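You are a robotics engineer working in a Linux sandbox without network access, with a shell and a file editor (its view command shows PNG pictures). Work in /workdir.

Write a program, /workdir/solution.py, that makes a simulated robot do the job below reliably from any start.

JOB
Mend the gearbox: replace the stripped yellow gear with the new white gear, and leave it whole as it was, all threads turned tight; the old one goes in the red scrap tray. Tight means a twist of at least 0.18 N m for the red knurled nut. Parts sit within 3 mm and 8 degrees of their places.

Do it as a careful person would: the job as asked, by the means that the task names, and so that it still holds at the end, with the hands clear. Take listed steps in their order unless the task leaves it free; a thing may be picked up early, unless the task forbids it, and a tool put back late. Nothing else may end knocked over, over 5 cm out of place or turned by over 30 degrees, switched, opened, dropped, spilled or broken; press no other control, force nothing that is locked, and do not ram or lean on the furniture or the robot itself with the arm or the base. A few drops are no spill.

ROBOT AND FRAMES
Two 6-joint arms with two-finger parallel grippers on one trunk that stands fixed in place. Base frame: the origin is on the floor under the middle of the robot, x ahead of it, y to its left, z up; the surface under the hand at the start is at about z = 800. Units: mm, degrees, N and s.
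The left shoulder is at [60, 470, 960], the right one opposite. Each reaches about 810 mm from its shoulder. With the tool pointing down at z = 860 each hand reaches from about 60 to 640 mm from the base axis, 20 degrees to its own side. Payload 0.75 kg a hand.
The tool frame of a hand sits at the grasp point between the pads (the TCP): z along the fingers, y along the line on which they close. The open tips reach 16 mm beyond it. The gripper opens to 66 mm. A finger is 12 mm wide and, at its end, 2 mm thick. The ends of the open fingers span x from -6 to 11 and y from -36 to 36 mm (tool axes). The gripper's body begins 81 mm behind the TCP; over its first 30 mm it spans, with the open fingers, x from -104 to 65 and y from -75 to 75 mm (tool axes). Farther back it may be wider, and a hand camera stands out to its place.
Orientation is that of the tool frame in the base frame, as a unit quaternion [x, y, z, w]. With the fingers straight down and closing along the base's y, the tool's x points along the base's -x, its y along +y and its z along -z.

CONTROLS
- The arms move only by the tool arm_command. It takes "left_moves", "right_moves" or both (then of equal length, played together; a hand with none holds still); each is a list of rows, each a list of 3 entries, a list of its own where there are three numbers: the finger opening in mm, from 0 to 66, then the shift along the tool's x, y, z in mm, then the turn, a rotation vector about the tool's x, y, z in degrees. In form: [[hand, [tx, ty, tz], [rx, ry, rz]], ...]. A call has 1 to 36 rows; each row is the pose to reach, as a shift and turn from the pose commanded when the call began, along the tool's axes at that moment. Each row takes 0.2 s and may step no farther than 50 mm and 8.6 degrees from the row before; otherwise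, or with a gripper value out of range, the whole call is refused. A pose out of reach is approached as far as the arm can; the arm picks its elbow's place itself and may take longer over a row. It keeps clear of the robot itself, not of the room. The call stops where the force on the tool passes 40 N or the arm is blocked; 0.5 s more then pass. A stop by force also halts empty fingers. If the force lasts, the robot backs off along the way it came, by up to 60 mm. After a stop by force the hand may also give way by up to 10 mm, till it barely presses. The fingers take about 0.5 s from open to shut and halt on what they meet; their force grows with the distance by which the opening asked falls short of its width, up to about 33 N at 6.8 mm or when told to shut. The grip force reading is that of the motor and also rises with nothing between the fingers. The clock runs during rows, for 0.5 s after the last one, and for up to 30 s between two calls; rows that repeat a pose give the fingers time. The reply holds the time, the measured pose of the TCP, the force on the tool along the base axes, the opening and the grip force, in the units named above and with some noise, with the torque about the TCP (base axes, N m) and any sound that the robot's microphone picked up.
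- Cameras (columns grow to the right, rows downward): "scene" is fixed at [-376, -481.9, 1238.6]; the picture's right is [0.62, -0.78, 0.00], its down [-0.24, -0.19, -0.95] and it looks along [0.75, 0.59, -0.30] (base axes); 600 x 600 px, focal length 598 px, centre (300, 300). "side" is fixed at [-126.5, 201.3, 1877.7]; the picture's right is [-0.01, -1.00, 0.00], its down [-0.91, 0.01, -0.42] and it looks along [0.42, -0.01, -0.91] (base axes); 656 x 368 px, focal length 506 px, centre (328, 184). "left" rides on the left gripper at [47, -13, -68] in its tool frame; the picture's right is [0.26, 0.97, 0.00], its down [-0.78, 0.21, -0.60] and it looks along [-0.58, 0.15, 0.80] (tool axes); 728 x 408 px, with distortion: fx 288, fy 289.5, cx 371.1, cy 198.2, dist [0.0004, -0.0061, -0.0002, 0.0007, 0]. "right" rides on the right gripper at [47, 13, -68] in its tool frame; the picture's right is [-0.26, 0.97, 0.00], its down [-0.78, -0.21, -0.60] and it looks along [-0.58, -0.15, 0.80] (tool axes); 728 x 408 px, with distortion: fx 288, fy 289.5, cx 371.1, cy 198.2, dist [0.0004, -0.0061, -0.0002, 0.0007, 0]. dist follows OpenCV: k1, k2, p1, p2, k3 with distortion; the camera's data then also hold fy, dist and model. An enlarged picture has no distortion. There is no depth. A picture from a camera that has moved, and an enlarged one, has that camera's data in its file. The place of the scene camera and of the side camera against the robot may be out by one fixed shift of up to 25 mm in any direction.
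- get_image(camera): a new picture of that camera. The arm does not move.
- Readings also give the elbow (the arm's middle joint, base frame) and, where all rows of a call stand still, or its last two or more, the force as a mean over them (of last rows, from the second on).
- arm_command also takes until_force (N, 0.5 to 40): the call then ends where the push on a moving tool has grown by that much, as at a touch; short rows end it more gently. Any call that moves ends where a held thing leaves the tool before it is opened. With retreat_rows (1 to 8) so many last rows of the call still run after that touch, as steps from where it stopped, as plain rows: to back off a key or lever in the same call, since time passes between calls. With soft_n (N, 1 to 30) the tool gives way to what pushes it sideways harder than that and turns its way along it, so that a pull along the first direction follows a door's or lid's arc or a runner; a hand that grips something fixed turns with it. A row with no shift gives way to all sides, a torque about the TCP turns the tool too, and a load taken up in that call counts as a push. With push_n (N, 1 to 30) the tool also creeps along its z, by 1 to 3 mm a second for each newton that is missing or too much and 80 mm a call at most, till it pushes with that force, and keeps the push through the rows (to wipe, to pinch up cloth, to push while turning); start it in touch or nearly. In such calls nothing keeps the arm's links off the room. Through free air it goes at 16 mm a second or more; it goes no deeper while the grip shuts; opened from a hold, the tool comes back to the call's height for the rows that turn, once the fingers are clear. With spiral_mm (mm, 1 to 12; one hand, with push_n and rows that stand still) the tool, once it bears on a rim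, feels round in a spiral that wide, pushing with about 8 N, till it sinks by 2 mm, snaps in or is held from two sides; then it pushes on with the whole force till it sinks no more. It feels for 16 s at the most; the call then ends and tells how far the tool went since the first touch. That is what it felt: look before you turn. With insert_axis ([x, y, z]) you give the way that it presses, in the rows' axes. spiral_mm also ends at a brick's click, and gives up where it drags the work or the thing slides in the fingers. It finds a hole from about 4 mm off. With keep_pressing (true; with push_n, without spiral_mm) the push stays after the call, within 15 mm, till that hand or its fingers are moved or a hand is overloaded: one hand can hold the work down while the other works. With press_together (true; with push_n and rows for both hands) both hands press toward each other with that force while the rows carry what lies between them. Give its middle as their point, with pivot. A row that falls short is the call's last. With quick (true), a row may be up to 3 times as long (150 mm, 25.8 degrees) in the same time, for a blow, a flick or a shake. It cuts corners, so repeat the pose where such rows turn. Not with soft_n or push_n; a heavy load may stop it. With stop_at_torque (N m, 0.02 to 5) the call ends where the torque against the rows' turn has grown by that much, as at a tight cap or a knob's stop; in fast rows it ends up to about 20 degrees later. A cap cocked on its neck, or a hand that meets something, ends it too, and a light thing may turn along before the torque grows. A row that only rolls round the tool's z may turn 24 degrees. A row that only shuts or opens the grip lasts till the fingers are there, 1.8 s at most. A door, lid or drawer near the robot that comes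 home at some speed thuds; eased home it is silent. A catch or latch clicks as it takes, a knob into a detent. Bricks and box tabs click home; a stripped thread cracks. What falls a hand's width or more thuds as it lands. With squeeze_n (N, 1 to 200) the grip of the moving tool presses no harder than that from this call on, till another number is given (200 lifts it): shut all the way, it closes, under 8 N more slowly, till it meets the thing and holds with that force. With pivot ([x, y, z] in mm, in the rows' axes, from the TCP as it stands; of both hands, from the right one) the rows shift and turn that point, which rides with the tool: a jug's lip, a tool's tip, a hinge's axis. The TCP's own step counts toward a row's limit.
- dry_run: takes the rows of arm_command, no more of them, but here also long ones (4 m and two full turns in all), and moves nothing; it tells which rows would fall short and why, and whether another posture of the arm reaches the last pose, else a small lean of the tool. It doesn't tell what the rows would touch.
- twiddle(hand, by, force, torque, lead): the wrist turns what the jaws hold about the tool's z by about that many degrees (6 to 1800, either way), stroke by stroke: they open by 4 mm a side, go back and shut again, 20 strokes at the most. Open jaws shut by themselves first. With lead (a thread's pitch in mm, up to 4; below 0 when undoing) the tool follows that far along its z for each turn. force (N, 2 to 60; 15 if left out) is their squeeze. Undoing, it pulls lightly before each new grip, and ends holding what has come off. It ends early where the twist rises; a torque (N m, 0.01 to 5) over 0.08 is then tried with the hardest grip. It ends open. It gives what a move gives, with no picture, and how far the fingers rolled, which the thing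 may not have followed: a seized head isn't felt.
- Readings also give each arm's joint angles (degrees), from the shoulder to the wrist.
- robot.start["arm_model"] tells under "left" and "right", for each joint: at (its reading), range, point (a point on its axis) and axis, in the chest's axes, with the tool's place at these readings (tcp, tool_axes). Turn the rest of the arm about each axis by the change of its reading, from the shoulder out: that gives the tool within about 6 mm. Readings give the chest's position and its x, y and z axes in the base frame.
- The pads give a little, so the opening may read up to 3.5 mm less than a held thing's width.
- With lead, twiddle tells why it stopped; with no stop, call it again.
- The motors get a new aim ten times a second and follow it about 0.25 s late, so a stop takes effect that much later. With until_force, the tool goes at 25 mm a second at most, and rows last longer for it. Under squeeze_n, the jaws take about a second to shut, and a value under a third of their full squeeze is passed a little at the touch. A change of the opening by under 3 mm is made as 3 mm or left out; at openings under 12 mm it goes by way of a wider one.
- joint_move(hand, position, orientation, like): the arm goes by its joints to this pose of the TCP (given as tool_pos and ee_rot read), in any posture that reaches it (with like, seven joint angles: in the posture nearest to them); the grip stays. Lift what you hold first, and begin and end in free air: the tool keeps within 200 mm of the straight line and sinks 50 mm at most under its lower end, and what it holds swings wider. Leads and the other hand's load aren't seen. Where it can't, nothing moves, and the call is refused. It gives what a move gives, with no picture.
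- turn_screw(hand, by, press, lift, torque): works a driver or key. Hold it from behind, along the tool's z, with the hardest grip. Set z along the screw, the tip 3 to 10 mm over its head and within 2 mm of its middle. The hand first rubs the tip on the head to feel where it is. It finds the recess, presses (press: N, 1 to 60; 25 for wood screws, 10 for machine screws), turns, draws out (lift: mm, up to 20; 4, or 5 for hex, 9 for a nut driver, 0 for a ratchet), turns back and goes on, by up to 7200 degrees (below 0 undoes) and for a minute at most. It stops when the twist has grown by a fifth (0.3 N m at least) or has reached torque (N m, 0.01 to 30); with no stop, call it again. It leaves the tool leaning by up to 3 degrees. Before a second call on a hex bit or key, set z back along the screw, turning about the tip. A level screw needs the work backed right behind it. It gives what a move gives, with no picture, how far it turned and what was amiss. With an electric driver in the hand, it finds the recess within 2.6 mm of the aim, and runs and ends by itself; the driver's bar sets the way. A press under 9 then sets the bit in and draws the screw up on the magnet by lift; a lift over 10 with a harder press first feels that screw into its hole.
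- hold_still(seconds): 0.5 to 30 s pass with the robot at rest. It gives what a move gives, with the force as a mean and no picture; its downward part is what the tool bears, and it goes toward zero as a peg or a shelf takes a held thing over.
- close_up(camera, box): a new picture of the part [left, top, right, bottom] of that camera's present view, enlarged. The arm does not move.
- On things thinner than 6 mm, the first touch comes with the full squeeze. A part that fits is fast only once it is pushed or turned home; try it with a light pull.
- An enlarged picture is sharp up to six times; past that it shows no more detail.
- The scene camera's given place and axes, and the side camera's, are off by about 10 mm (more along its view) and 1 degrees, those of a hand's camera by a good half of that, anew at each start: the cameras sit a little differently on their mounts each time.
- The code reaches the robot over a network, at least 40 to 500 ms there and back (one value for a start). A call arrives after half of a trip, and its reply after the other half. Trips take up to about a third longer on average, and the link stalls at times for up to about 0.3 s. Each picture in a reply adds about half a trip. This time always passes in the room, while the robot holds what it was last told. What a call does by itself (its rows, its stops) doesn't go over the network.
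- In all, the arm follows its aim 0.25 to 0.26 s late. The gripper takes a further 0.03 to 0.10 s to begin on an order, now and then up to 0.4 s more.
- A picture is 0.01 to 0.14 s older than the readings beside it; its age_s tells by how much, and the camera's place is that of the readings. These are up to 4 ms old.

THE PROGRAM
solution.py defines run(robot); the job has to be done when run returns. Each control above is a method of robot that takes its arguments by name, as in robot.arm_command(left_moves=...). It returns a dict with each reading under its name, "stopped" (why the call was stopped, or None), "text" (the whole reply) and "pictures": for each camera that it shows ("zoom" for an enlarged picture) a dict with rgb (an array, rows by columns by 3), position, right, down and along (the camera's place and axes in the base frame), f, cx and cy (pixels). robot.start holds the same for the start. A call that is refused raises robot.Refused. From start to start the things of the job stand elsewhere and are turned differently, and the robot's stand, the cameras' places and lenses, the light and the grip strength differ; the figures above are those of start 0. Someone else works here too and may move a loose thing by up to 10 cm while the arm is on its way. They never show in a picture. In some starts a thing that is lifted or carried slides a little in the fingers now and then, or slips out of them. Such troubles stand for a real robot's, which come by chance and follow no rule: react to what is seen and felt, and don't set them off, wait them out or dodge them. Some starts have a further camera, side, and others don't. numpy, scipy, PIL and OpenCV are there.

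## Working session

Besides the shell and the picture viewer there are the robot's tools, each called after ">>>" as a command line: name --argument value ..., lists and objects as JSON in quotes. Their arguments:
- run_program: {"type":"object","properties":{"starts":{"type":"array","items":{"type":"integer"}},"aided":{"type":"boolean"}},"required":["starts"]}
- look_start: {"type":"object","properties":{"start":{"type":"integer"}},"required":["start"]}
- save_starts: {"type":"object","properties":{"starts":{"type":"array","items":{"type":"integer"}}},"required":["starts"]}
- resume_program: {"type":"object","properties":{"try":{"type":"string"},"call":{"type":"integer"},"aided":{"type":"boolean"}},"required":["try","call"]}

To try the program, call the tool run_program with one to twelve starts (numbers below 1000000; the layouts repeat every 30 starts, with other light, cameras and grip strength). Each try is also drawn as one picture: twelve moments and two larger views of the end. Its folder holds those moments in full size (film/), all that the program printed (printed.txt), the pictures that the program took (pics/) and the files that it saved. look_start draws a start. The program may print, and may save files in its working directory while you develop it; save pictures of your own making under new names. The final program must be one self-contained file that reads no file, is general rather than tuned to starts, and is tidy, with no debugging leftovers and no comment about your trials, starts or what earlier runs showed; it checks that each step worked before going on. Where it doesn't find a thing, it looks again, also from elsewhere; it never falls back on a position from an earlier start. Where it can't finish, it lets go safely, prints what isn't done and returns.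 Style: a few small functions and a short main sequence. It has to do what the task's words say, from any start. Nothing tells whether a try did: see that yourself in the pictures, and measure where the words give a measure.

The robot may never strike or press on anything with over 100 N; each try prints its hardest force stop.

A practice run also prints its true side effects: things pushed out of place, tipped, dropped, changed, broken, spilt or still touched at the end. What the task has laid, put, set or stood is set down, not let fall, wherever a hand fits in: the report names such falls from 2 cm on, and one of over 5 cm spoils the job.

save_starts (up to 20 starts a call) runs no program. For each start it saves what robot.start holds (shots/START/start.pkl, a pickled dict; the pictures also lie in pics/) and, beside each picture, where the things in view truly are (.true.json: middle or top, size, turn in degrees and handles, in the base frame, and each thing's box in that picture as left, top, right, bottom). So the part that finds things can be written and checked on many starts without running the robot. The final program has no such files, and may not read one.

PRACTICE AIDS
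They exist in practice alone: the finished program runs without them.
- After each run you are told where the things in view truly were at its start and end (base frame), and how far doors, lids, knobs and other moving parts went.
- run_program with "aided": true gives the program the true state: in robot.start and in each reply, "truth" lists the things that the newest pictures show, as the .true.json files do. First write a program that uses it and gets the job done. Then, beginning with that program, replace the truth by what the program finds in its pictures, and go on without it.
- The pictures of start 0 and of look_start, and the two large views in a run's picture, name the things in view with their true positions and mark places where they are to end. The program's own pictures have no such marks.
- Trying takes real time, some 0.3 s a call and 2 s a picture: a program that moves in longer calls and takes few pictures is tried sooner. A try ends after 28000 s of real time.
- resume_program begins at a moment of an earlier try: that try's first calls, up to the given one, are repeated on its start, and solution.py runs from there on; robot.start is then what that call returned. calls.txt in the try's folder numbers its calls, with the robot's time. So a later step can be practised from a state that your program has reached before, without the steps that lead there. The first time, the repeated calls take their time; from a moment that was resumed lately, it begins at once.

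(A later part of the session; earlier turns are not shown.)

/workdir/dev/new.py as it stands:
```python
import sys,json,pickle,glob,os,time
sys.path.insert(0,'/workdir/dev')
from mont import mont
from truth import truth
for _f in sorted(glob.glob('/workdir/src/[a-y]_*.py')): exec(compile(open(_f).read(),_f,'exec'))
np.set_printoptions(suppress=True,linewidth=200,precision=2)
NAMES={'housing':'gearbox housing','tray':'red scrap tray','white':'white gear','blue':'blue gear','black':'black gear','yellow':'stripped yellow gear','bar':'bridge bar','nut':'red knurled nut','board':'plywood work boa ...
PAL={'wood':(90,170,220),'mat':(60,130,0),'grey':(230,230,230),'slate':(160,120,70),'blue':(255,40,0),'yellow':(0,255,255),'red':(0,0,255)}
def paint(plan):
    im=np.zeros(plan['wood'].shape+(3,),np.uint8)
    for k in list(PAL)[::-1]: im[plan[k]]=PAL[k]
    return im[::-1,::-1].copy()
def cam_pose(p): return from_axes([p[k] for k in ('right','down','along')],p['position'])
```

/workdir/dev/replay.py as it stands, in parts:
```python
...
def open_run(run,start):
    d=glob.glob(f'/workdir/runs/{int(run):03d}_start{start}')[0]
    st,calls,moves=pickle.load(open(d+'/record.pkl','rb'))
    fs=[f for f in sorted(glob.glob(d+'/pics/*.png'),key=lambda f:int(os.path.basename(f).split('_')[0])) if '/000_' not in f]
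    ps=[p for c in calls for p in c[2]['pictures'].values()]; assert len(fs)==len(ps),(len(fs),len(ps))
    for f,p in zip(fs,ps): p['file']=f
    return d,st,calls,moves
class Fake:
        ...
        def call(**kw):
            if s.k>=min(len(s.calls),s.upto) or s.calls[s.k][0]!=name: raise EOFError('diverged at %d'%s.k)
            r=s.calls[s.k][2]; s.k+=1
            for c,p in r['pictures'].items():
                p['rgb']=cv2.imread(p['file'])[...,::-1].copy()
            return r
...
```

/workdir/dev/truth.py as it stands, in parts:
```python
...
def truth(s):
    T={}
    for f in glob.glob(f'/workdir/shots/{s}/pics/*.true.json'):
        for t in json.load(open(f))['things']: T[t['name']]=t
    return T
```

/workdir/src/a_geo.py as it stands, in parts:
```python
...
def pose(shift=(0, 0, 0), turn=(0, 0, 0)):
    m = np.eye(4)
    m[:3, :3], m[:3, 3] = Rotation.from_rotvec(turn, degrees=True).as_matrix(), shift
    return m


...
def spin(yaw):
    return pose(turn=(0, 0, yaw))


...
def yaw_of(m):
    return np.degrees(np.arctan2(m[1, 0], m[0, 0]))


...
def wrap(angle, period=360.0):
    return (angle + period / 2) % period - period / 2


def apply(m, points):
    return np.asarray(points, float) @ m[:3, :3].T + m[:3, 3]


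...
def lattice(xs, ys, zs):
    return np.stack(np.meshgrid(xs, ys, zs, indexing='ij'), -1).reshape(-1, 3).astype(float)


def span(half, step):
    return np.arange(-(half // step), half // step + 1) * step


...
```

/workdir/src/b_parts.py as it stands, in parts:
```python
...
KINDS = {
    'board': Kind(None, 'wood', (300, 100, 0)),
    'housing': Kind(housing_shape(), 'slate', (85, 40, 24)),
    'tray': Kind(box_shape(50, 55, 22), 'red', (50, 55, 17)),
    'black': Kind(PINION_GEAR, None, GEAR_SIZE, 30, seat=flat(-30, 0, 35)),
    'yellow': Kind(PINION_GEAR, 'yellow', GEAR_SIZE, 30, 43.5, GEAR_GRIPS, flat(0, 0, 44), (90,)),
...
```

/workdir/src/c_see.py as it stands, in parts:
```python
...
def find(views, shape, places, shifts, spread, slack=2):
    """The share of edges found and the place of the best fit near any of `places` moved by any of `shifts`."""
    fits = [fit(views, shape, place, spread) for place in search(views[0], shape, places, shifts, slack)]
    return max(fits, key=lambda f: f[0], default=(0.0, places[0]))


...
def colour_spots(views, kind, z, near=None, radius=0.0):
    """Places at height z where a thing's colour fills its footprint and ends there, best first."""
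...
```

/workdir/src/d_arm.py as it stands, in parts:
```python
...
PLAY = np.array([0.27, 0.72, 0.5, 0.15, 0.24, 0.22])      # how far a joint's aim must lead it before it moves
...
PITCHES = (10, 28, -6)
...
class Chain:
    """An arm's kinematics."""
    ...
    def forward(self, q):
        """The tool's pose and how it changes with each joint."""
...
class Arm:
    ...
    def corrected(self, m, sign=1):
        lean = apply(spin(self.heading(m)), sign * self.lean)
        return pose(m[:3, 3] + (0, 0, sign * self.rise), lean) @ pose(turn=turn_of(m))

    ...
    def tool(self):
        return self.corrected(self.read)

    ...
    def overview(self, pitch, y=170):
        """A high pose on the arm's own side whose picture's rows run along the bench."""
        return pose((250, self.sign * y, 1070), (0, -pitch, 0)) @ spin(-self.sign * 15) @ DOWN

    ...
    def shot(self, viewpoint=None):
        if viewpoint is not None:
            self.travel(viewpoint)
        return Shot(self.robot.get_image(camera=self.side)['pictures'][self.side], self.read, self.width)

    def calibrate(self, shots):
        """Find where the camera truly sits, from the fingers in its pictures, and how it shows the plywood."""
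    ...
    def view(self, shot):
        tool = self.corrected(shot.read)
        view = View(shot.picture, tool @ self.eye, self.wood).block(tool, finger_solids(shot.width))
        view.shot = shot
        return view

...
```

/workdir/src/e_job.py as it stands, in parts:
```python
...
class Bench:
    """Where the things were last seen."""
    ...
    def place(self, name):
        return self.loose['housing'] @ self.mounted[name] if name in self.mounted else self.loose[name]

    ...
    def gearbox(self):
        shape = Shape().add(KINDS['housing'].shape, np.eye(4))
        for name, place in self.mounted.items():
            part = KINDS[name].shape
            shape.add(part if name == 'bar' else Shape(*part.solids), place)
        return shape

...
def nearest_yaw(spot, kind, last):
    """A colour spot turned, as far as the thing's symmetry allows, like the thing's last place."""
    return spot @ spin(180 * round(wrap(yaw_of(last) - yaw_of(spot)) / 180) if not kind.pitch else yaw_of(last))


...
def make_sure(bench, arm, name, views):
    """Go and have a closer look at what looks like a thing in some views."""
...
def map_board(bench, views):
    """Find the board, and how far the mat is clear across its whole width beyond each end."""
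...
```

>>> run_program --starts '[20,1,2,4]' --aided true

```text
start 20: the program ran to its end; ended at 1002 s after 375 calls; force stops 0; side effects: none; picture: runs/020_start20/film.png
truly, at the start (base frame, mm): gearbox housing middle [391.0, 4.0, 854.0], turned -95.0 degrees; black gear middle [394.0, 33.0, 853.0], turned -95.0 degrees; white gear middle [415.0, 146.0, 818.0], turned -98.0 degrees; blue gear middle [389.0, -26.0, 871.0], turned -95.0 degrees; bridge bar middle [391.0, 4.0, 886.0], turned -95.0 degrees; red knurled nut middle [391.0, 4.0, 898.0], turned -95.0 degrees; stripped yellow gear middle [391.0, 4.0, 862.0], turned -95.0 degrees; scrap top [404.0, -190.0, 813.0], turned -89.0 degrees; plywood work board middle [380.0, 49.0, 804.0], turned -89.0 degrees; red scrap tray middle [404.0, -190.0, 820.0], turned -89.0 degrees; blue motor shaft middle [640.0, 164.0, 835.0], turned to 0.0 degrees (shut 0.0, open 360.0); super glue tube middle [599.0, -248.0, 805.0], turned 118.0 degrees; blue turntable motor middle [657.0, 178.0, 817.0], turned 38.0 degrees; black cross connector middle [628.0, -112.0, 810.0], turned -74.0 degrees; super glue tube cap middle [626.0, -234.0, 806.0], turned 118.0 degrees; cardboard disc middle [699.0, 51.0, 804.0], turned -90.0 degrees
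truly, at the end (base frame, mm): gearbox housing middle [388.0, 3.0, 854.0], turned -92.0 degrees; black gear middle [389.0, 33.0, 853.0], turned -92.0 degrees; white gear middle [388.0, 3.0, 862.0], turned -103.0 degrees; blue gear middle [387.0, -27.0, 871.0], turned -102.0 degrees; bridge bar middle [388.0, 3.0, 886.0], turned -92.0 degrees; red knurled nut middle [388.0, 3.0, 898.0], turned -173.0 degrees; stripped yellow gear middle [401.0, -189.0, 822.0], turned -87.0 degrees; scrap top [404.0, -190.0, 813.0], turned -89.0 degrees; gearbox leaflet middle [390.0, 602.0, 933.0], turned -88.0 degrees; red scrap tray middle [404.0, -190.0, 820.0], turned -89.0 degrees
truly, parts that move: blue motor shaft turns from 0 (shut) to 360 (open) degrees: 0 at the start, 0 to 0 on the way, 0 at the end; glue stick in the gun slides from 0 (shut) to 72 (open) mm: 0 at the start, 0 to 0 on the way, 0 at the end
  roll 3 j5 -104.8 (388.3 7.7 906.6 y-20.2 t0.2) F[-0.7 -2.6 -0.4] M0.25 w25.2
324  roll 3 j5 -101.8 (388.4 7.7 906.5 y-23.1 t0.2) F[-2.9 -3.2  0.6] M0.14 w25.2
325  roll 3 j5 -99.0 (388.4 7.7 906.5 y-26.0 t0.3) F[-1.8 -3.5 -0.4] M0.17 w25.2
329  find -> box 0.93 (387.8 6.9 808.6 y-93.3 t0.5) d[-2.7  0.1 -0.4]
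329  level -> right lean [-0.8  1.9  0. ] rise -1.1
330  find -> nut 0.89 (387.2 7.7 892.5 y-86.7 t0.5) d[0.3 0.4 2.5]
330  check_mounted -> nut 2.5 T(389 4 892 y-163 t0 @330) T(389 4 809 y-93 t0 @330)
338  roll 12 j5 -20.0 (387.0 7.4 906.7 y-104.7 t0.1) F[5.5 8.4 0.9] M0.11 w38.2
342  roll 280 j5 140.0 (386.2 7.2 909.2 y95.3 t0.2) F[3.9 4.6 0.5] M0.10 w25.9
346  STOPPED stopped in row 24 (right hand): the torque grew by the amount asked; the commanded pose is now the measured one
346  roll 280 j5 58.2 (385.2 7.8 906.8 y177.2 t0.5) F[-2.7 -3.3 -0.2] M-0.14 w25.4
347  roll 3 j5 60.3 (385.2 7.8 906.8 y175.1 t0.2) F[ 7.9 10.2  4.9] M0.12 w25.4
348  roll 3 j5 63.1 (385.1 7.7 906.8 y172.2 t0.4) F[ -6.9 -11.3   0.6] M0.14 w25.4
349  roll 3 j5 66.2 (385.3 8.0 906.8 y169.1 t0.5) F[ 8.  10.2  4.5] M0.05 w25.4
350  roll 3 j5 69.2 (385.2 7.9 906.8 y166.2 t0.3) F[ 8.4 11.7  4.9] M0.15 w25.4
351  roll 3 j5 72.0 (385.1 7.8 906.8 y163.3 t0.4) F[-1.7 -2.9  0.1] M0.16 w25.4
352  roll 3 j5 75.2 (385.0 7.8 906.8 y160.2 t0.3) F[-1.1 -1.1  0.1] M0.14 w25.4
353  roll 3 j5 78.1 (385.0 7.9 906.8 y157.1 t0.4) F[-1.  -1.8 -0.8] M0.10 w25.4
357  find -> box 0.92 (386.0 7.0 807.7 y-92.3 t0.2) d[-0.9 -0.3 -1.3]
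357  level -> right lean [-0.9  2.   0. ] rise 0.2
358  find -> nut 0.92 (386.1 7.0 891.2 y-74.3 t0.6) d[0.2 0.4 1.2]
358  check_mounted -> nut 1.2 T(388 3 891 y59 t0 @358) T(388 3 809 y-92 t0 @358)
363  roll 12 j5 -20.7 (385.9 5.8 910.9 y-104.1 t0.4) F[-5.  -8.9 -2.3] M0.07 w38.4
367  STOPPED stopped in row 27 (right hand): the torque grew by the amount asked; the commanded pose is now the measured one
367  roll 280 j5 89.9 (385.9 7.6 908.7 y145.5 t0.2) F[-0.1 -1.7  0.9] M-0.30 w25.2
368  roll 3 j5 91.2 (385.9 7.6 908.7 y144.3 t0.3) F[ 7.4 11.1  5. ] M0.30 w25.2
369  roll 3 j5 94.2 (385.8 7.6 908.7 y141.3 t0.3) F[-0.2 -2.5  0.2] M0.38 w25.2
372  find -> box 0.89 (383.5 6.8 812.2 y-92.2 t0.8) d[-2.5  0.2  3.2]
372  level -> right lean [-1.6  1.8  0. ] rise -3.1
373  find -> nut 0.92 (385.3 7.2 890.0 y-81.6 t0.4) d[0.2 0.8 0. ]
373  check_mounted -> nut 0.0 T(388 3 890 y-173 t0 @373) T(388 3 809 y-92 t0 @373)
done: tighten the nut
calls 375 pictures 69 real 1141 s cpu 114

start 1: the program ran to its end; ended at 315 s after 103 calls; force stops 0; side effects: none; picture: runs/020_start1/film.png
truly, at the start (base frame, mm): gearbox housing middle [398.0, 47.0, 854.0], turned -85.0 degrees; black gear middle [395.0, 77.0, 853.0], turned -85.0 degrees; white gear middle [433.0, 236.0, 818.0], turned 9.0 degrees; blue gear middle [401.0, 17.0, 871.0], turned -85.0 degrees; bridge bar middle [398.0, 47.0, 886.0], turned -85.0 degrees; red knurled nut middle [398.0, 47.0, 898.0], turned -85.0 degrees; stripped yellow gear middle [398.0, 47.0, 862.0], turned -85.0 degrees; scrap top [403.0, -142.0, 813.0], turned -91.0 degrees; red scrap tray middle [403.0, -142.0, 820.0], turned -91.0 degrees; plywood work board middle [387.0, 99.0, 804.0], turned -91.0 degrees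; super glue tube middle [599.0, -198.0, 805.0], turned 118.0 degrees; black cross connector middle [628.0, -62.0, 810.0], turned -74.0 degrees; super glue tube cap middle [626.0, -184.0, 806.0], turned 118.0 degrees
truly, at the end (base frame, mm): gearbox housing middle [398.0, 47.0, 854.0], turned -85.0 degrees; black gear middle [396.0, 76.0, 853.0], turned -85.0 degrees; white gear middle [433.0, 236.0, 818.0], turned 9.0 degrees; blue gear middle [401.0, 17.0, 871.0], turned -85.0 degrees; bridge bar middle [398.0, 46.0, 886.0], turned -85.0 degrees; red knurled nut middle [341.0, 268.0, 817.0], turned 174.0 degrees; stripped yellow gear middle [398.0, 46.0, 862.0], turned -85.0 degrees; scrap top [403.0, -142.0, 813.0], turned -91.0 degrees; gearbox leaflet middle [391.0, 638.0, 933.0], turned -93.0 degrees; red scrap tray middle [403.0, -142.0, 820.0], turned -91.0 degrees
truly, parts that move: blue motor shaft turns from 0 (shut) to 360 (open) degrees: 0 at the start, 0 to 0 on the way, 0 at the end
 w25.3
 44  roll -280 j5 -140.0 (399.0 47.8 911.3 y-90.5 t0.1) F[ 2.9 -2.8  4.4] M-0.12 w25.3
 48  roll -280 j5 -139.9 (398.9 48.2 911.0 y-90.6 t0.1) F[ 5.4 -6.   5.5] M-0.07 w25.8
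 52  roll -280 j5 -140.0 (398.9 48.3 911.5 y-90.6 t0.1) F[-5.4  6.1 -0.4] M-0.11 w25.8
 56  roll -280 j5 -140.1 (399.0 47.8 911.1 y-90.5 t0.2) F[0.7 0.5 0.1] M-0.10 w25.1
 60  roll -280 j5 -139.7 (399.2 47.3 910.6 y-90.8 t0.1) F[ 1.5 -2.5  2.3] M-0.09 w25.3
 64  roll -280 j5 -140.1 (399.1 48.6 910.3 y-90.5 t0.1) F[0.4 0.4 2.9] M-0.12 w25.8
 68  roll -280 j5 -139.6 (399.4 48.5 910.1 y-91.0 t0.3) F[ 5.7 -7.8  5.2] M-0.13 w25.4
 72  roll -280 j5 -140.0 (398.9 48.1 910.9 y-90.6 t0.1) F[-5.7  7.5 -0.3] M-0.13 w25.1
 76  roll -280 j5 -140.2 (399.2 48.0 910.9 y-90.3 t0.2) F[ 1.5 -1.   0.8] M-0.10 w25.8
 80  roll -280 j5 -139.8 (399.3 48.8 910.6 y-90.6 t0.1) F[-1.   1.   0.2] M-0.14 w25.6
 83  find -> box 0.93 (398.6 49.1 809.3 y-83.8 t0.6) d[0.1 0.  0.3]
 83  level -> left lean [ 1.  -0.5  0. ] rise -1.3
 84  find -> nut 0.92 (398.9 48.0 895.9 y-83.3 t0.1) d[0.2 0.1 5.9]
 84  check_mounted -> nut 5.9 T(398 46 896 y124 t0 @84) T(398 47 809 y-85 t0 @84)
done: undo the nut
 84  take nut left tool (398.7 47.9 915.4 y96.2 t0.0) T(398 46 896 y124 t0 @84)
 86   find -> box 0.99 (399.4 47.1 808.8 y-83.6 t0.4) d[ 0.7 -0.8 -0.2]
 86   level -> left lean [ 1.2 -0.1  0. ] rise -1.1
 87   find -> nut 0.90 (399.2 48.2 895.9 y-68.1 t0.1) d[0.2 0.2 5.9]
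 87   check_mounted -> nut 5.9 T(398 46 896 y124 t0 @87) T(398 47 809 y-85 t0 @87)
 90   reach_round -> part (399.0 48.0 895.9 y-83.6 t0.0) tool (398.5 48.1 915.8 y96.3 t0.2) T(398 46 896 y124 t0 @90)
 92   move err [ 0.1 -0.4 -1.6  0.   0.  -0.2] F[ 2.3 -1.1 -0.7] M-0.03 w25.8 slack 34
 92  take -> F[ 2.3 -1.1 -0.7] M-0.03 w25.8
 92  set_down nut ground (341.0 268.5 809.0 y-90.7 t0.0)
 95   find -> nut 0.98 (330.7 272.6 921.1 y-16.9 t1.2) d[-0.3  0.5  0.6]
 95   held nut (0.4 0.1 20.1 y-179.9 t0.3) change [ 0.5  0.3 -0.7 -0.2 -0.2  0. ]
 97   move err [ 0.1  0.8  3.5 -0.  -0.2  0.1] F[-0.2  0.2  5.7] M-0.04 w25.8 slack 249
 98   release -> (341.4 269.6 808.5 y-30.8 t0.4)
100   spots red 1.26[342 270   0]
101   find -> nut 0.97 (341.0 269.0 808.4 y-16.9 t0.3) d[-1.  -1.  -0.6]
done: put the nut aside
stopped: no hand can bring the bar to a free spot. Not done: put the bar aside; put the blue gear aside; scrap the yellow gear; fit the white gear; refit the blue gear; refit the bar; put the nut on; tighten the nut
calls 103 pictures 18 real 446 s cpu 72

start 2: the program ran to its end; ended at 795 s after 312 calls; force stops 0; side effects: none; picture: runs/020_start2/film.png
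truly, at the start (base frame, mm): gearbox housing middle [361.0, -99.0, 854.0], turned -82.0 degrees; black gear middle [357.0, -70.0, 853.0], turned -82.0 degrees; white gear middle [309.0, 131.0, 818.0], turned 42.0 degrees; blue gear middle [365.0, -129.0, 871.0], turned -82.0 degrees; bridge bar middle [361.0, -99.0, 886.0], turned -82.0 degrees; red knurled nut middle [361.0, -99.0, 898.0], turned -82.0 degrees; stripped yellow gear middle [361.0, -99.0, 862.0], turned -82.0 degrees; scrap top [359.0, -337.0, 813.0], turned -88.0 degrees; plywood work board middle [330.0, -97.0, 804.0], turned -88.0 degrees; blue motor shaft middle [590.0, 64.0, 835.0], turned to 0.0 degrees (shut 0.0, open 360.0); red scrap tray middle [359.0, -337.0, 820.0], turned -88.0 degrees; blue turntable motor middle [607.0, 77.0, 817.0], turned 38.0 degrees; big cardboard offcut middle [545.0, 269.0, 802.0], turned -88.0 degrees; cardboard disc middle [649.0, -49.0, 804.0], turned -90.0 degrees; black cross connector middle [578.0, -212.0, 810.0], turned -74.0 degrees; super glue tube middle [549.0, -348.0, 805.0], turned 118.0 degrees
truly, at the end (base frame, mm): gearbox housing middle [359.0, -100.0, 854.0], turned -82.0 degrees; black gear middle [355.0, -71.0, 853.0], turned -82.0 degrees; white gear middle [359.0, -100.0, 862.0], turned 131.0 degrees; blue gear middle [363.0, -130.0, 871.0], turned -67.0 degrees; bridge bar middle [359.0, -100.0, 886.0], turned -82.0 degrees; red knurled nut middle [359.0, -100.0, 898.0], turned -172.0 degrees; stripped yellow gear middle [375.0, -326.0, 822.0], turned -87.0 degrees; scrap top [362.0, -336.0, 813.0], turned -88.0 degrees; gearbox leaflet middle [320.0, 491.0, 933.0], turned -89.0 degrees; red scrap tray middle [362.0, -336.0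, 820.0], turned -88.0 degrees; big cardboard offcut middle [545.0, 269.0, 802.0], turned -88.0 degrees; plywood work board middle [329.0, -98.0, 804.0], turned -88.0 degrees; super glue tube middle [549.0, -348.0, 805.0], turned 118.0 degrees
truly, parts that move: blue motor shaft turns from 0 (shut) to 360 (open) degrees: 0 at the start, 0 to 0 on the way, 0 at the end; right turn button turns from 0 (shut) to 90 (open) degrees: -0 at the start, -0 to -0 on the way, -0 at the end
0.3  0. ] F[ 0.6  0.  -3.2] M-0.00 w25.7
257   feel_onto -> True
258   move err [ 0.4 -0.2  2.8  0.  -0.1  0. ] F[-2.5 -3.  -0.5] M0.05 w25.7 slack 103
259   release -> (357.5 -95.9 896.1 y-76.0 t0.3)
262   find -> box 0.95 (356.0 -96.1 809.1 y-76.1 t0.2) d[0.3 0.3 0.1]
262   level -> right lean [-1.2  1.8  0. ] rise -2.5
263   find -> nut 0.86 (356.2 -96.7 896.0 y-78.8 t0.4) d[ 0.5 -0.5  6. ]
263   check_mounted -> nut 6.0 T(360 -100 896 y-147 t0 @263) T(361 -100 809 y-82 t0 @263)
done: put the nut on
264  find -> box 0.98 (355.6 -96.3 808.9 y-76.1 t0.0) d[-0.  -0.1 -0.1]
264  level -> right lean [-1.1  1.8  0. ] rise -2.4
265  find -> nut 0.87 (356.1 -96.7 896.0 y-78.8 t0.4) d[ 0.5 -0.5  6. ]
265  check_mounted -> nut 6.0 T(360 -100 896 y-147 t0 @265) T(361 -100 809 y-82 t0 @265)
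268  roll 12 j5 -41.3 (355.6 -96.0 910.5 y-87.9 t0.1) F[-0.2 -0.8  0.9] M0.05 w38.0
272  roll 280 j5 139.7 (357.2 -96.9 909.7 y91.0 t0.3) F[ 1.5 -0.4 -0.4] M0.12 w25.7
276  roll 280 j5 139.8 (357.1 -97.2 909.7 y90.9 t0.2) F[0.5 1.  0.1] M0.09 w25.4
280  roll 280 j5 139.7 (357.0 -97.0 909.8 y91.1 t0.3) F[0.1 0.1 0. ] M0.10 w25.1
284  roll 280 j5 139.5 (356.3 -95.9 909.5 y91.3 t0.1) F[-0.6 -0.4  0.8] M0.05 w25.4
288  roll 280 j5 139.7 (356.5 -96.2 909.2 y91.0 t0.2) F[0.4 0.4 0. ] M0.07 w25.7
292  roll 280 j5 139.9 (356.8 -96.8 909.0 y90.8 t0.1) F[2.2 2.  1.1] M0.12 w25.7
296  roll 280 j5 139.7 (356.3 -96.7 908.4 y91.0 t0.2) F[-1.8 -2.6 -0.4] M0.12 w25.1
300  STOPPED stopped in row 28 (right hand): the torque grew by the amount asked; the commanded pose is now the measured one
300  roll 280 j5 95.7 (356.4 -97.2 908.5 y135.0 t0.3) F[1.8 3.3 2.1] M-0.23 w25.7
301  roll 3 j5 97.2 (356.4 -97.4 908.4 y133.5 t0.3) F[3.4 3.5 3.8] M0.21 w25.4
302  roll 3 j5 100.4 (356.6 -97.7 908.4 y130.5 t0.5) F[ 1.5 -0.4  1.9] M0.22 w25.4
303  roll 3 j5 103.1 (356.4 -97.5 908.4 y127.5 t0.3) F[ 0.6 -0.5  0.9] M0.29 w25.1
304  roll 3 j5 106.5 (356.3 -97.3 908.4 y124.2 t0.3) F[0.  0.3 1.3] M0.23 w25.1
305  roll 3 j5 109.1 (356.2 -97.3 908.4 y121.7 t0.3) F[ 0.3 -0.1 -0.4] M0.28 w25.1
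306  roll 3 j5 111.9 (356.1 -97.3 908.4 y118.9 t0.3) F[-2.3 -1.4 -0.6] M0.40 w25.1
309  find -> box 0.92 (355.7 -96.5 809.2 y-76.0 t0.6) d[ 0.  -0.4  0.2]
309  level -> right lean [-1.1  1.2  0. ] rise -2.5
310  find -> nut 0.85 (356.8 -96.1 890.1 y-74.1 t0.3) d[ 0.4 -0.6  0.1]
310  check_mounted -> nut 0.1 T(359 -100 890 y-172 t0 @310) T(359 -100 809 y-82 t0 @310)
done: tighten the nut
calls 312 pictures 65 real 1012 s cpu 103

start 4: the program ran to its end; ended at 778 s after 319 calls; force stops 0; side effects: none; picture: runs/020_start4/film.png
truly, at the start (base frame, mm): gearbox housing middle [465.0, -139.0, 854.0], turned -91.0 degrees; black gear middle [466.0, -109.0, 853.0], turned -91.0 degrees; white gear middle [432.0, 29.0, 818.0], turned -15.0 degrees; blue gear middle [465.0, -169.0, 871.0], turned -91.0 degrees; bridge bar middle [465.0, -139.0, 886.0], turned -91.0 degrees; red knurled nut middle [465.0, -139.0, 898.0], turned -91.0 degrees; stripped yellow gear middle [465.0, -139.0, 862.0], turned -91.0 degrees; scrap top [452.0, -357.0, 813.0], turned -88.0 degrees; plywood work board middle [426.0, -118.0, 804.0], turned -88.0 degrees; red scrap tray middle [452.0, -357.0, 820.0], turned -88.0 degrees; blue motor shaft middle [690.0, 64.0, 835.0], turned to 0.0 degrees (shut 0.0, open 360.0); blue turntable motor middle [707.0, 77.0, 817.0], turned 38.0 degrees; big cardboard offcut middle [645.0, 269.0, 802.0], turned -88.0 degrees; super glue tube middle [649.0, -348.0, 805.0], turned 118.0 degrees
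truly, at the end (base frame, mm): gearbox housing middle [467.0, -138.0, 854.0], turned -91.0 degrees; black gear middle [468.0, -108.0, 853.0], turned -91.0 degrees; white gear middle [468.0, -138.0, 862.0], turned 23.0 degrees; blue gear middle [467.0, -168.0, 871.0], turned -92.0 degrees; bridge bar middle [468.0, -138.0, 886.0], turned -91.0 degrees; red knurled nut middle [467.0, -138.0, 898.0], turned 142.0 degrees; stripped yellow gear middle [424.0, -358.0, 822.0], turned 94.0 degrees; scrap top [443.0, -357.0, 813.0], turned -88.0 degrees; gearbox leaflet middle [428.0, 504.0, 933.0], turned -93.0 degrees; red scrap tray middle [443.0, -357.0, 820.0], turned -88.0 degrees
truly, parts that move: blue motor shaft turns from 0 (shut) to 360 (open) degrees: 0 at the start, 0 to 0 on the way, 0 at the end
 F[2.4 1.5 0.6] M-0.03 w25.7
264   feel_onto -> True
265   move err [-0.5 -0.2  2.8 -0.1  0.1  0.1] F[3.7 2.7 5. ] M0.01 w25.7 slack 53
266   release -> (466.3 -138.6 896.0 y-140.8 t0.5)
269   find -> box 0.93 (465.4 -139.2 809.0 y-96.2 t0.1) d[-0.4  0.   0. ]
269   level -> right lean [-4.1 -0.2  0. ] rise -3.0
270   find -> nut 0.87 (465.2 -139.8 895.9 y-88.2 t0.4) d[-0.5 -0.6  5.9]
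270   check_mounted -> nut 5.9 T(466 -139 896 y155 t0 @270) T(466 -139 809 y-91 t0 @270)
done: put the nut on
271  find -> box 0.96 (465.8 -139.2 809.0 y-96.2 t0.0) d[ 0. -0.  0.]
271  level -> right lean [-4.1 -0.2  0. ] rise -3.1
272  find -> nut 0.88 (465.2 -139.7 895.9 y-88.2 t0.5) d[-0.5 -0.6  5.9]
272  check_mounted -> nut 5.9 T(466 -139 896 y155 t0 @272) T(466 -139 809 y-91 t0 @272)
275  roll 12 j5 -35.4 (465.2 -138.6 910.7 y-107.7 t0.1) F[-3.7 -2.6 -1.7] M0.09 w37.6
279  roll 280 j5 140.1 (464.9 -137.2 910.0 y76.8 t0.2) F[-0.1 -0.1  1.3] M0.10 w25.3
283  roll 280 j5 139.8 (465.0 -138.8 909.7 y77.1 t0.1) F[ 1.2  0.9 -0.3] M0.11 w25.7
287  roll 280 j5 139.8 (464.8 -138.8 909.4 y77.2 t0.1) F[-2.5 -2.6 -0.6] M0.05 w25.3
291  roll 280 j5 139.9 (465.4 -138.6 909.0 y77.0 t0.1) F[-4.3 -4.  -1.1] M0.10 w25.1
295  roll 280 j5 139.9 (465.3 -139.0 909.0 y77.0 t0.2) F[ 2.5  2.1 -0.3] M0.12 w25.7
299  roll 280 j5 139.9 (465.3 -139.4 909.2 y77.1 t0.4) F[-3.3 -4.4 -0.1] M0.15 w25.7
303  roll 280 j5 139.4 (465.4 -138.7 909.1 y77.4 t0.2) F[-2.5 -1.7  1.1] M0.13 w25.1
307  STOPPED stopped in row 26 (right hand): the torque grew by the amount asked; the commanded pose is now the measured one
307  roll 280 j5 81.7 (464.8 -138.9 909.2 y135.3 t0.3) F[0.  0.2 0.2] M-0.28 w25.3
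308  roll 3 j5 83.5 (464.9 -138.9 909.1 y133.5 t0.3) F[4.7 2.4 2.8] M0.27 w25.1
309  roll 3 j5 86.4 (465.1 -139.0 909.1 y130.6 t0.2) F[2.7 1.7 1.9] M0.31 w25.1
310  roll 3 j5 89.2 (465.2 -139.1 909.1 y127.8 t0.3) F[5.2 3.8 4.5] M0.33 w25.1
311  roll 3 j5 92.2 (465.1 -139.1 909.1 y124.9 t0.3) F[3.4 1.3 2.1] M0.32 w25.1
312  roll 3 j5 95.1 (465.1 -139.1 909.1 y121.9 t0.4) F[4.4 2.3 1.4] M0.35 w25.1
313  roll 3 j5 98.1 (465.0 -139.0 909.1 y118.9 t0.4) F[3.6 2.2 2.9] M0.41 w25.1
316  find -> box 0.80 (465.3 -141.4 809.0 y-96.6 t0.8) d[-0.5 -2.3 -0. ]
316  level -> right lean [-3.5 -0.7  0. ] rise -2.8
317  find -> nut 0.88 (464.5 -139.9 890.4 y-86.4 t0.8) d[-0.7 -0.4  0.4]
317  check_mounted -> nut 0.4 T(467 -138 890 y142 t0 @317) T(467 -138 809 y-91 t0 @317)
done: tighten the nut
calls 319 pictures 67 real 1052 s cpu 103
```

```bash
cd /workdir; head -22 runs/020_start1/printed.txt | cut -c1-330; echo; grep -n -E "done|MISSING|STOPPED|touch|feel_onto o|hunt|held|survey" runs/020_start20/printed.txt | cut -c1-150 | head -90
```

```text
  9  find -> box 0.97 (245.0 170.1 1075.4 y164.4 t10.6) d[-5.3 -0.5  4.8]
  9  spots wood 0.93[380  96  90]
  9  candidates -> housing 0.62[388  50  94] 0.43[400  52 101] 0.41[386  52  94]
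 12  spots slate 0.63[398  48  96]
 12  find -> box 0.92 (395.3 46.8 809.8 y-84.0 t1.0) d[-2.7 -1.2  0.8]
 12  level -> left lean [ 1. -0.  0.] rise -0.9
 21  find -> box 0.99 (254.2 -167.6 1078.3 y-164.6 t10.2) d[4.3 2.3 5.3]
 21  spots wood 0.84[386 100  90]
 21  candidates -> housing 0.62[392  50  94] 0.58[400  58  94] 0.44[400  60  96] 0.42[402  54 101] 0.42[390  52  94]
 24  spots slate 0.63[404  56  94]
 24  find -> box 0.88 (403.5 53.0 811.1 y-85.7 t2.0) d[-0.5 -3.   2.1]
 24  level -> right lean [1.3 1.5 0. ] rise -0.3
 24  spots wood 0.99[384  98  89]
 24  candidates -> tray 1.25[ 404 -140   88] 1.24[ 404 -134   88] 1.24[ 402 -144   88] 1.16[ 408 -132    0]
 24  candidates -> white 1.30[426 240   0] 1.30[426 240   0] 1.30[428 240   0] 0.94[434 246   0] 0.80[480  44   0]
 24  survey -> board (384.0 98.0 809.0 y89.3 t0.0) ends [-685, 335] housing (396.7 50.9 809.0 y-85.8 t0.0)T(398 47 809 y-85 t0 @24) tray (404.0 -140.0 809.0 y88.0 t0.0)T(403 -142 809 y-91 t0 @24) white (426.0 240.0 809.0 y0.0 t0.0)T(433 236 809 y9 t0 @24)
done: find the parts
 29  find -> box 0.98 (397.9 48.6 809.2 y-83.7 t0.4) d[ 1.2 -2.3  0.2]
 29  level -> left lean [ 1.3 -0.1  0. ] rise -1.1
 30  find -> nut 0.92 (398.6 49.1 890.0 y-81.7 t0.1) d[0.1 0.  0. ]
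 30  check_mounted -> nut 0.0 T(398 47 890 y-85 t0 @30) T(398 47 809 y-85 t0 @30)
 36  roll -25 j5 114.9 (400.3 49.1 909.4 y14.7 t0.1) F[ 6.  -7.3  4.9] M-0.11 w25.1

16: 24  survey -> board (382.0 54.0 809.0 y88.0 t0.0) ends [-685, 335] housing (389.1 7.1 809.0 y-94.9 t0.0)T(391 4 809 y-95 t0 @24) tray (400.0 -186.
17:done: find the parts
37:done: undo the nut
48: 98   held nut (2.5 0.2 20.4 y179.9 t10.3) change [ 0.5 -0.7 -0.1 -0.7  0.2  0.1]
53:done: put the nut aside
64:116   held bar (3.4 -0.2 15.3 y0.2 t5.1) change [-0.7  1.  -0.2  0.  -0.1  0.1]
69:done: put the bar aside
80:137   held blue (4.2 -0.3 17.2 y-0.0 t0.4) change [-0.3  0.2  0.3  0.4 -0.2 -0. ]
85:done: put the blue gear aside
96:159   held yellow (2.8 -0.3 16.2 y-0.1 t4.8) change [-0.3 -0.3  0.3  0.   0.  -0. ]
101:done: scrap the yellow gear
112:182   held white (3.7 0.1 16.6 y90.2 t4.9) change [-0.3 -0.8 -0.2 -0.3 -0.1  0. ]
115:187   feel_onto off [ 0.6  0.4  2.7  0.2 -0.   0.2]
116:188    touch [ 1.  -0.7 -4.1 -0.1 -0.2  0. ] F[ 5.7 -8.8  1.9] M0.00 w42.7
124:done: fit the white gear
135:214   held blue (0.8 -0.2 16.5 y0.2 t0.3) change [-1.8  1.2  0.  -0.1  0.3  0. ]
138:218   feel_onto off [ 0.5 -0.1  3.2  0.  -0.1  0.1]
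139:219    touch [ 0.3 -0.7 -4.2  0.  -0.1  0.1] F[-1.7 -1.9 -2.6] M-0.03 w42.7
147:done: refit the blue gear
158:238   held bar (3.8 -0.4 17.7 y0.0 t5.0) change [-0.2 -0.6  0.9 -0.   0.  -0. ]
161:242   feel_onto off [ 0.6  0.3  3.1  0.2 -0.1 -0.1]
162:243    touch [-0.7 -0.3 -5.1 -0.1  0.1  0.1] F[-2.4 -2.2 -4.2] M-0.01 w21.6
164:243   feel_onto off [-0.7 -0.3  4.4 -0.1  0.1  0.1]
165:244    touch [ 0.   0.2 -6.3 -0.1  0.   0. ] F[ 8.7 11.5 -0.7] M-0.04 w21.6
173:done: refit the bar
184:267   held nut (1.4 0.1 20.9 y179.9 t5.4) change [-0.3 -0.9 -0.1  0.2  0.1 -0. ]
187:272   feel_onto off [-0.4  1.   2.7  0.5  0.2  0. ]
188:273    touch [ 0.8 -0.3 -0.3 -0.1 -0.2  0.1] F[ 6.3 -8.   6. ] M0.02 w25.2
189:274    touch [ 0.2  0.4 -1.8 -0.1 -0.1  0. ] F[ 0.5 -0.5 -0.1] M0.00 w25.2
197:done: put the nut on
208:318  STOPPED stopped in row 3 (right hand): the torque grew by the amount asked; the commanded pose is now the measured one
223:346  STOPPED stopped in row 24 (right hand): the torque grew by the amount asked; the commanded pose is now the measured one
237:367  STOPPED stopped in row 27 (right hand): the torque grew by the amount asked; the commanded pose is now the measured one
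245:done: tighten the nut
```

```bash
cd /workdir && sed -n 196,212p runs/020_start20/printed.txt | cut -c1-150; cat > /tmp/m.py <<'EOF'
import sys; sys.path.insert(0,'dev')
from replay import *
# fit play and droop per joint from the recorded moves
for run,st in (('19','0'),('20','20'),('20','2'),('20','4'),('20','1')):
    d,s0,calls,moves=open_run(run,st)
    for side in ('left','right'):
        M=[m for m in moves if m[0]==side and m[7]]
        if len(M)<25: continue
        e=np.array([m[8][:3] for m in M]); 
        o='%s/%s %s n%d rms %s max %s'%(run,st,side,len(M),np.sqrt((e**2).mean(0)),np.abs(e).max(0))
        # short[j] = path[-1]-q against direction of last step
        way=np.array([np.sign(m[3]-m[2])*(np.abs(m[3]-m[2])*(m[6]-1)>0.06) for m in M]); short=np.array([m[3]-m[4] for m in M])
        slow=np.array([np.abs(m[3]-m[2]) for m in M])
        o+=' short*dir %s'%np.array([np.mean((short*way)[way[:,j]!=0,j]) for j in range(6)])
        print(o)
EOF
python3 /tmp/m.py
```

```text
280   check_mounted -> nut 6.2 T(392 3 896 y-169 t0 @280) T(392 3 809 y-95 t0 @280)
done: put the nut on
285  find -> box 0.93 (390.8 7.3 808.0 y-94.6 t0.2) d[-4.7  1.2 -1. ]
285  level -> right lean [-1.2  1.8  0. ] rise -1.5
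286  find -> nut 0.95 (390.2 7.3 896.5 y-77.4 t0.6) d[-0.3  0.4  6.5]
286  check_mounted -> nut 6.5 T(392 3 896 y-169 t0 @286) T(392 3 809 y-95 t0 @286)
294  roll 12 j5 -19.0 (390.8 6.7 910.2 y-106.2 t0.1) F[ 0.7 -0.6 -0.4] M0.09 w37.7
298  roll 280 j5 140.0 (389.5 8.5 909.8 y95.0 t0.1) F[6.4 9.9 2.9] M0.13 w25.7
302  roll 280 j5 140.0 (389.5 8.5 908.1 y95.1 t0.1) F[7.6 9.8 0.3] M0.14 w25.2
306  roll 280 j5 140.2 (389.7 7.5 909.4 y94.8 t0.2) F[-1.4 -2.5  0.4] M0.05 w25.4
310  roll 280 j5 139.5 (389.7 7.5 908.2 y95.5 t0.2) F[3.8 6.9 0.9] M0.12 w25.9
314  roll 280 j5 140.1 (387.3 9.1 908.1 y95.1 t0.4) F[ -8.7 -11.7  -1.1] M0.09 w25.2
318  STOPPED stopped in row 3 (right hand): the torque grew by the amount asked; the commanded pose is now the measured one
318  roll 280 j5 -118.6 (388.5 8.0 906.6 y-6.3 t0.2) F[ 6.9 10.8  4.8] M-0.15 w25.2
319  roll 3 j5 -116.7 (388.5 8.0 906.6 y-8.3 t0.1) F[7.5 9.9 4.9] M0.20 w25.2
320  roll 3 j5 -113.8 (388.5 7.9 906.6 y-11.1 t0.1) F[7.4 9.6 5.1] M0.13 w25.2
321  roll 3 j5 -110.5 (388.2 7.7 906.6 y-14.4 t0.2) F[ -8.2 -13.5   0.3] M0.10 w25.2
19/0 right n188 rms [1.36 1.28 1.61] max [4.72 3.99 8.91] short*dir [-0.04 -0.12 -0.25 -0.05 -0.1  -0.01]
20/20 left n61 rms [1.24 1.52 2.16] max [4.1  6.21 6.1 ] short*dir [-0.19 -0.22 -0.16 -0.01 -0.05 -0.  ]
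20/20 right n103 rms [1.52 1.42 2.82] max [5.08 4.8  8.71] short*dir [-0.14 -0.27 -0.32 -0.   -0.16  0.06]
20/2 left n27 rms [1.56 1.73 3.32] max [3.4  3.69 9.79] short*dir [-0.23 -0.16 -0.02  0.    0.   -0.02]
20/2 right n96 rms [1.04 1.18 1.62] max [3.46 4.1  6.23] short*dir [-0.09 -0.17 -0.09 -0.06 -0.02  0.02]
20/4 right n102 rms [1.02 1.27 1.82] max [3.32 4.9  6.46] short*dir [-0.08 -0.12 -0.23 -0.04 -0.07  0.03]
```

```bash
cd /workdir && cat > /tmp/m.py <<'EOF'
import sys; sys.path.insert(0,'dev')
from replay import *
# regress (aim - q) on posture (droop) + direction by speed class
for run,st,side in (('19','0','right'),('20','20','right'),('20','20','left'),('20','2','right'),('20','4','right')):
    d,s0,calls,moves=open_run(run,st)
    M=[m for m in moves if m[0]==side]
    prev=[np.zeros(6)]+[m[5] for m in M[:-1]]
    ch=Chain(s0['arm_model'][side],s0['chest position'])
    print(run,st,side)
    for j in (0,1,2,4):
        A=[];b=[]
        for m,dr in zip(M,prev):
            if not m[7]: continue
            w=m[3]-m[2]; n=m[6]-1
            if abs(m[4][j]-m[1][j])<0.05 or abs(w[j]*n)<.06: continue
            s=np.sign(w[j]); lead=PLAY[j]*s
            T,J=ch.forward(m[3]); lever=J[2,j]/10; r=norm(T[:2,3]-ch.points[1][:2])/500
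            A.append([1,lever-0,r,s*(abs(w[j])<.3),s*(.3<=abs(w[j])<1),s*(abs(w[j])>=1)]); b.append(m[3][j]+dr[j]+lead-m[4][j])
        A=np.array(A);b=np.array(b); x=np.linalg.lstsq(A,b,rcond=1e-3)[0]
        print('  j',j,'PLAY',PLAY[j],'fit',x,'n',np.abs(A[:,3:]).sum(0).astype(int),'res %.2f'%np.std(A@x-b))
EOF
python3 /tmp/m.py
```

```text
19 0 right
  j 0 PLAY 0.27 fit [-0.04  0.   -0.07  0.27  0.16  0.12] n [66 16 20] res 0.18
  j 1 PLAY 0.72 fit [ 1.16  0.79 -0.91  0.7   0.71  0.63] n [51 59 48] res 0.29
  j 2 PLAY 0.5 fit [-1.5  -0.04  1.66  0.38  0.47  0.31] n [60 59 58] res 0.46
  j 4 PLAY 0.24 fit [ 1.05  0.91 -1.24  0.17  0.18  0.19] n [56 53 68] res 0.30
20 20 right
  j 0 PLAY 0.27 fit [ 0.59 -0.   -0.54  0.27  0.21 -0.04] n [27  7 15] res 0.36
  j 1 PLAY 0.72 fit [ 1.14  0.82 -0.93  0.63  0.59  0.52] n [38 21 36] res 0.45
  j 2 PLAY 0.5 fit [-1.07  0.26  1.64  0.67  0.5   0.18] n [28 26 46] res 0.71
  j 4 PLAY 0.24 fit [ 0.86  8.42 -1.06  0.1   0.17  0.12] n [24 13 60] res 0.42
20 20 left
  j 0 PLAY 0.27 fit [ 0.5   0.   -0.5   0.26  0.22 -0.04] n [16  6  8] res 0.18
  j 1 PLAY 0.72 fit [ 1.85 19.99 15.1   0.74  0.79  0.69] n [17 15 26] res 0.24
  j 2 PLAY 0.5 fit [0.19 4.45 2.44 0.32 0.31 0.54] n [ 8 13 37] res 0.42
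  j 4 PLAY 0.24 fit [ 1.1  -5.8  -1.38  0.03  0.08  0.28] n [10 12 37] res 0.26
20 2 right
  j 0 PLAY 0.27 fit [ 0.87 -0.   -0.95  0.33  0.29 -0.06] n [25 16 10] res 0.27
  j 1 PLAY 0.72 fit [ 0.84  0.71 -0.81  0.67  0.67  0.59] n [20 39 33] res 0.21
  j 2 PLAY 0.5 fit [-0.76 -0.11  0.94  0.45  0.43  0.49] n [21 29 45] res 0.24
  j 4 PLAY 0.24 fit [ 0.84 -1.64 -1.09  0.25  0.19  0.26] n [15 25 50] res 0.20
20 4 right
  j 0 PLAY 0.27 fit [ 0.32 -0.   -0.28  0.28  0.24  0.05] n [27 15 17] res 0.17
  j 1 PLAY 0.72 fit [ 1.49 16.07 11.84  0.68  0.74  0.68] n [26 39 31] res 0.30
  j 2 PLAY 0.5 fit [-2.66 -2.64  1.59  0.29  0.39  0.35] n [12 37 49] res 0.51
  j 4 PLAY 0.24 fit [ 0.75  3.78 -1.02  0.14  0.13  0.2 ] n [19 27 53] res 0.28
```

```bash
cd /workdir && cat > /tmp/y.py <<'EOF'
import sys; sys.path.insert(0,'dev')
from replay import *
for run,st in (('19','0'),('20','20'),('20','2'),('20','4'),('20','1')):
    f=Fake(run,st); b=Bench(f); T=truth(int(st))['gearbox housing']
    sights=[]
    try:
      for arm in b.arms:
        shots=[b.call(arm).shot(arm.overview(p)) for p in PITCHES]; arm.calibrate(shots)
        rough=[arm.view(s) for s in shots]; map_board(b,rough); make_sure(b,arm,'housing',rough)
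        first,start,lean,rise=b.place('housing'),arm.tool,arm.lean.copy(),arm.rise
        o='%s %s true yaw err %.1f pos err %s |'%(st,arm.side,wrap(T['yaw']-yaw_of(first)),np.array(T['centre'][:2])-first[:2,3])
        for s in shots:
            v=arm.view(s); tool=arm.corrected(s.read)
            sp=colour_spots([v],KINDS['housing'],809,first,50)
            if not sp: o+=' -'; continue
            g=nearest_yaw(sp[0][1],KINDS['housing'],first)
            share,pl=find([v],b.gearbox(),[g@spin(y) for y in span(8,2)],lattice(span(16,2),span(16,2),span(11,3)),(10,10,10,1,1,4))
            way=(tool-start)[:2,3]; cr=lambda off:np.degrees((way[0]*off[1]-way[1]*off[0])/(way@way))
            raw=apply(pl,(0,0,70))[:2]-first[:2,3]
            lv=pose(tool[:3,3],np.degrees(np.cross(pl[:3,2],(0,0,1))))@pose(-tool[:3,3])@pl
            o+=' [%.2f base %.0f raw %.1f lev %.1f dy %.1f]'%(share,norm(way),cr(raw),cr(apply(lv,(0,0,70))[:2]-first[:2,3]),wrap(yaw_of(pl)-yaw_of(first)))
        print(o)
    except EOFError as e: print(e)
EOF
python3 /tmp/y.py
```

```text
0 left true yaw err -0.8 pos err [ 1.02 -1.45] | [0.83 base 217 raw -0.8 lev -0.7 dy -0.1] [0.88 base 214 raw -0.6 lev -0.7 dy 0.1] -
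0 right true yaw err 0.5 pos err [-0.61 -2.99] | [0.73 base 179 raw 0.5 lev 0.1 dy -0.1] [0.83 base 178 raw -1.1 lev -1.5 dy 0.5] [0.80 base 177 raw 1.4 lev 1.1 dy -0.0]
20 left true yaw err 0.9 pos err [-3.42 -2.87] | [0.78 base 186 raw 0.3 lev 0.5 dy -0.0] [0.86 base 184 raw -0.0 lev 0.4 dy 0.2] [0.75 base 183 raw 1.2 lev 1.1 dy -1.2]
20 right true yaw err -0.1 pos err [ 1.91 -3.11] | - [0.85 base 186 raw -0.9 lev -1.0 dy 0.2] -
2 left true yaw err -4.5 pos err [-6.36 -2.52] | [0.74 base 224 raw -6.0 lev -5.9 dy 0.7] [0.89 base 221 raw -4.7 lev -4.5 dy 0.3] -
2 right true yaw err -6.1 pos err [ 3.95 -4.48] | [0.84 base 114 raw -5.1 lev -6.7 dy 0.2] - [0.82 base 112 raw -7.6 lev -7.6 dy -0.6]
4 left true yaw err 5.4 pos err [  1.32 -10.45] | - [0.76 base 245 raw -5.3 lev -5.2 dy -1.4] -
4 right true yaw err 5.1 pos err [0.94 3.12] | [0.83 base 188 raw 4.5 lev 4.4 dy -0.5] [0.79 base 187 raw 3.8 lev 4.5 dy -1.1] [0.83 base 186 raw 5.4 lev 5.1 dy 0.3]
1 left true yaw err -0.9 pos err [-0.35 -1.95] | [0.83 base 165 raw -0.6 lev -0.4 dy 0.2] [0.85 base 165 raw -1.1 lev -0.9 dy 0.4] [0.82 base 163 raw -0.7 lev -0.3 dy 0.3]
1 right true yaw err 0.8 pos err [ 1.29 -3.87] | [0.86 base 199 raw 1.8 lev 1.9 dy 1.7] [0.79 base 200 raw -0.2 lev 0.2 dy 0.8] -
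```

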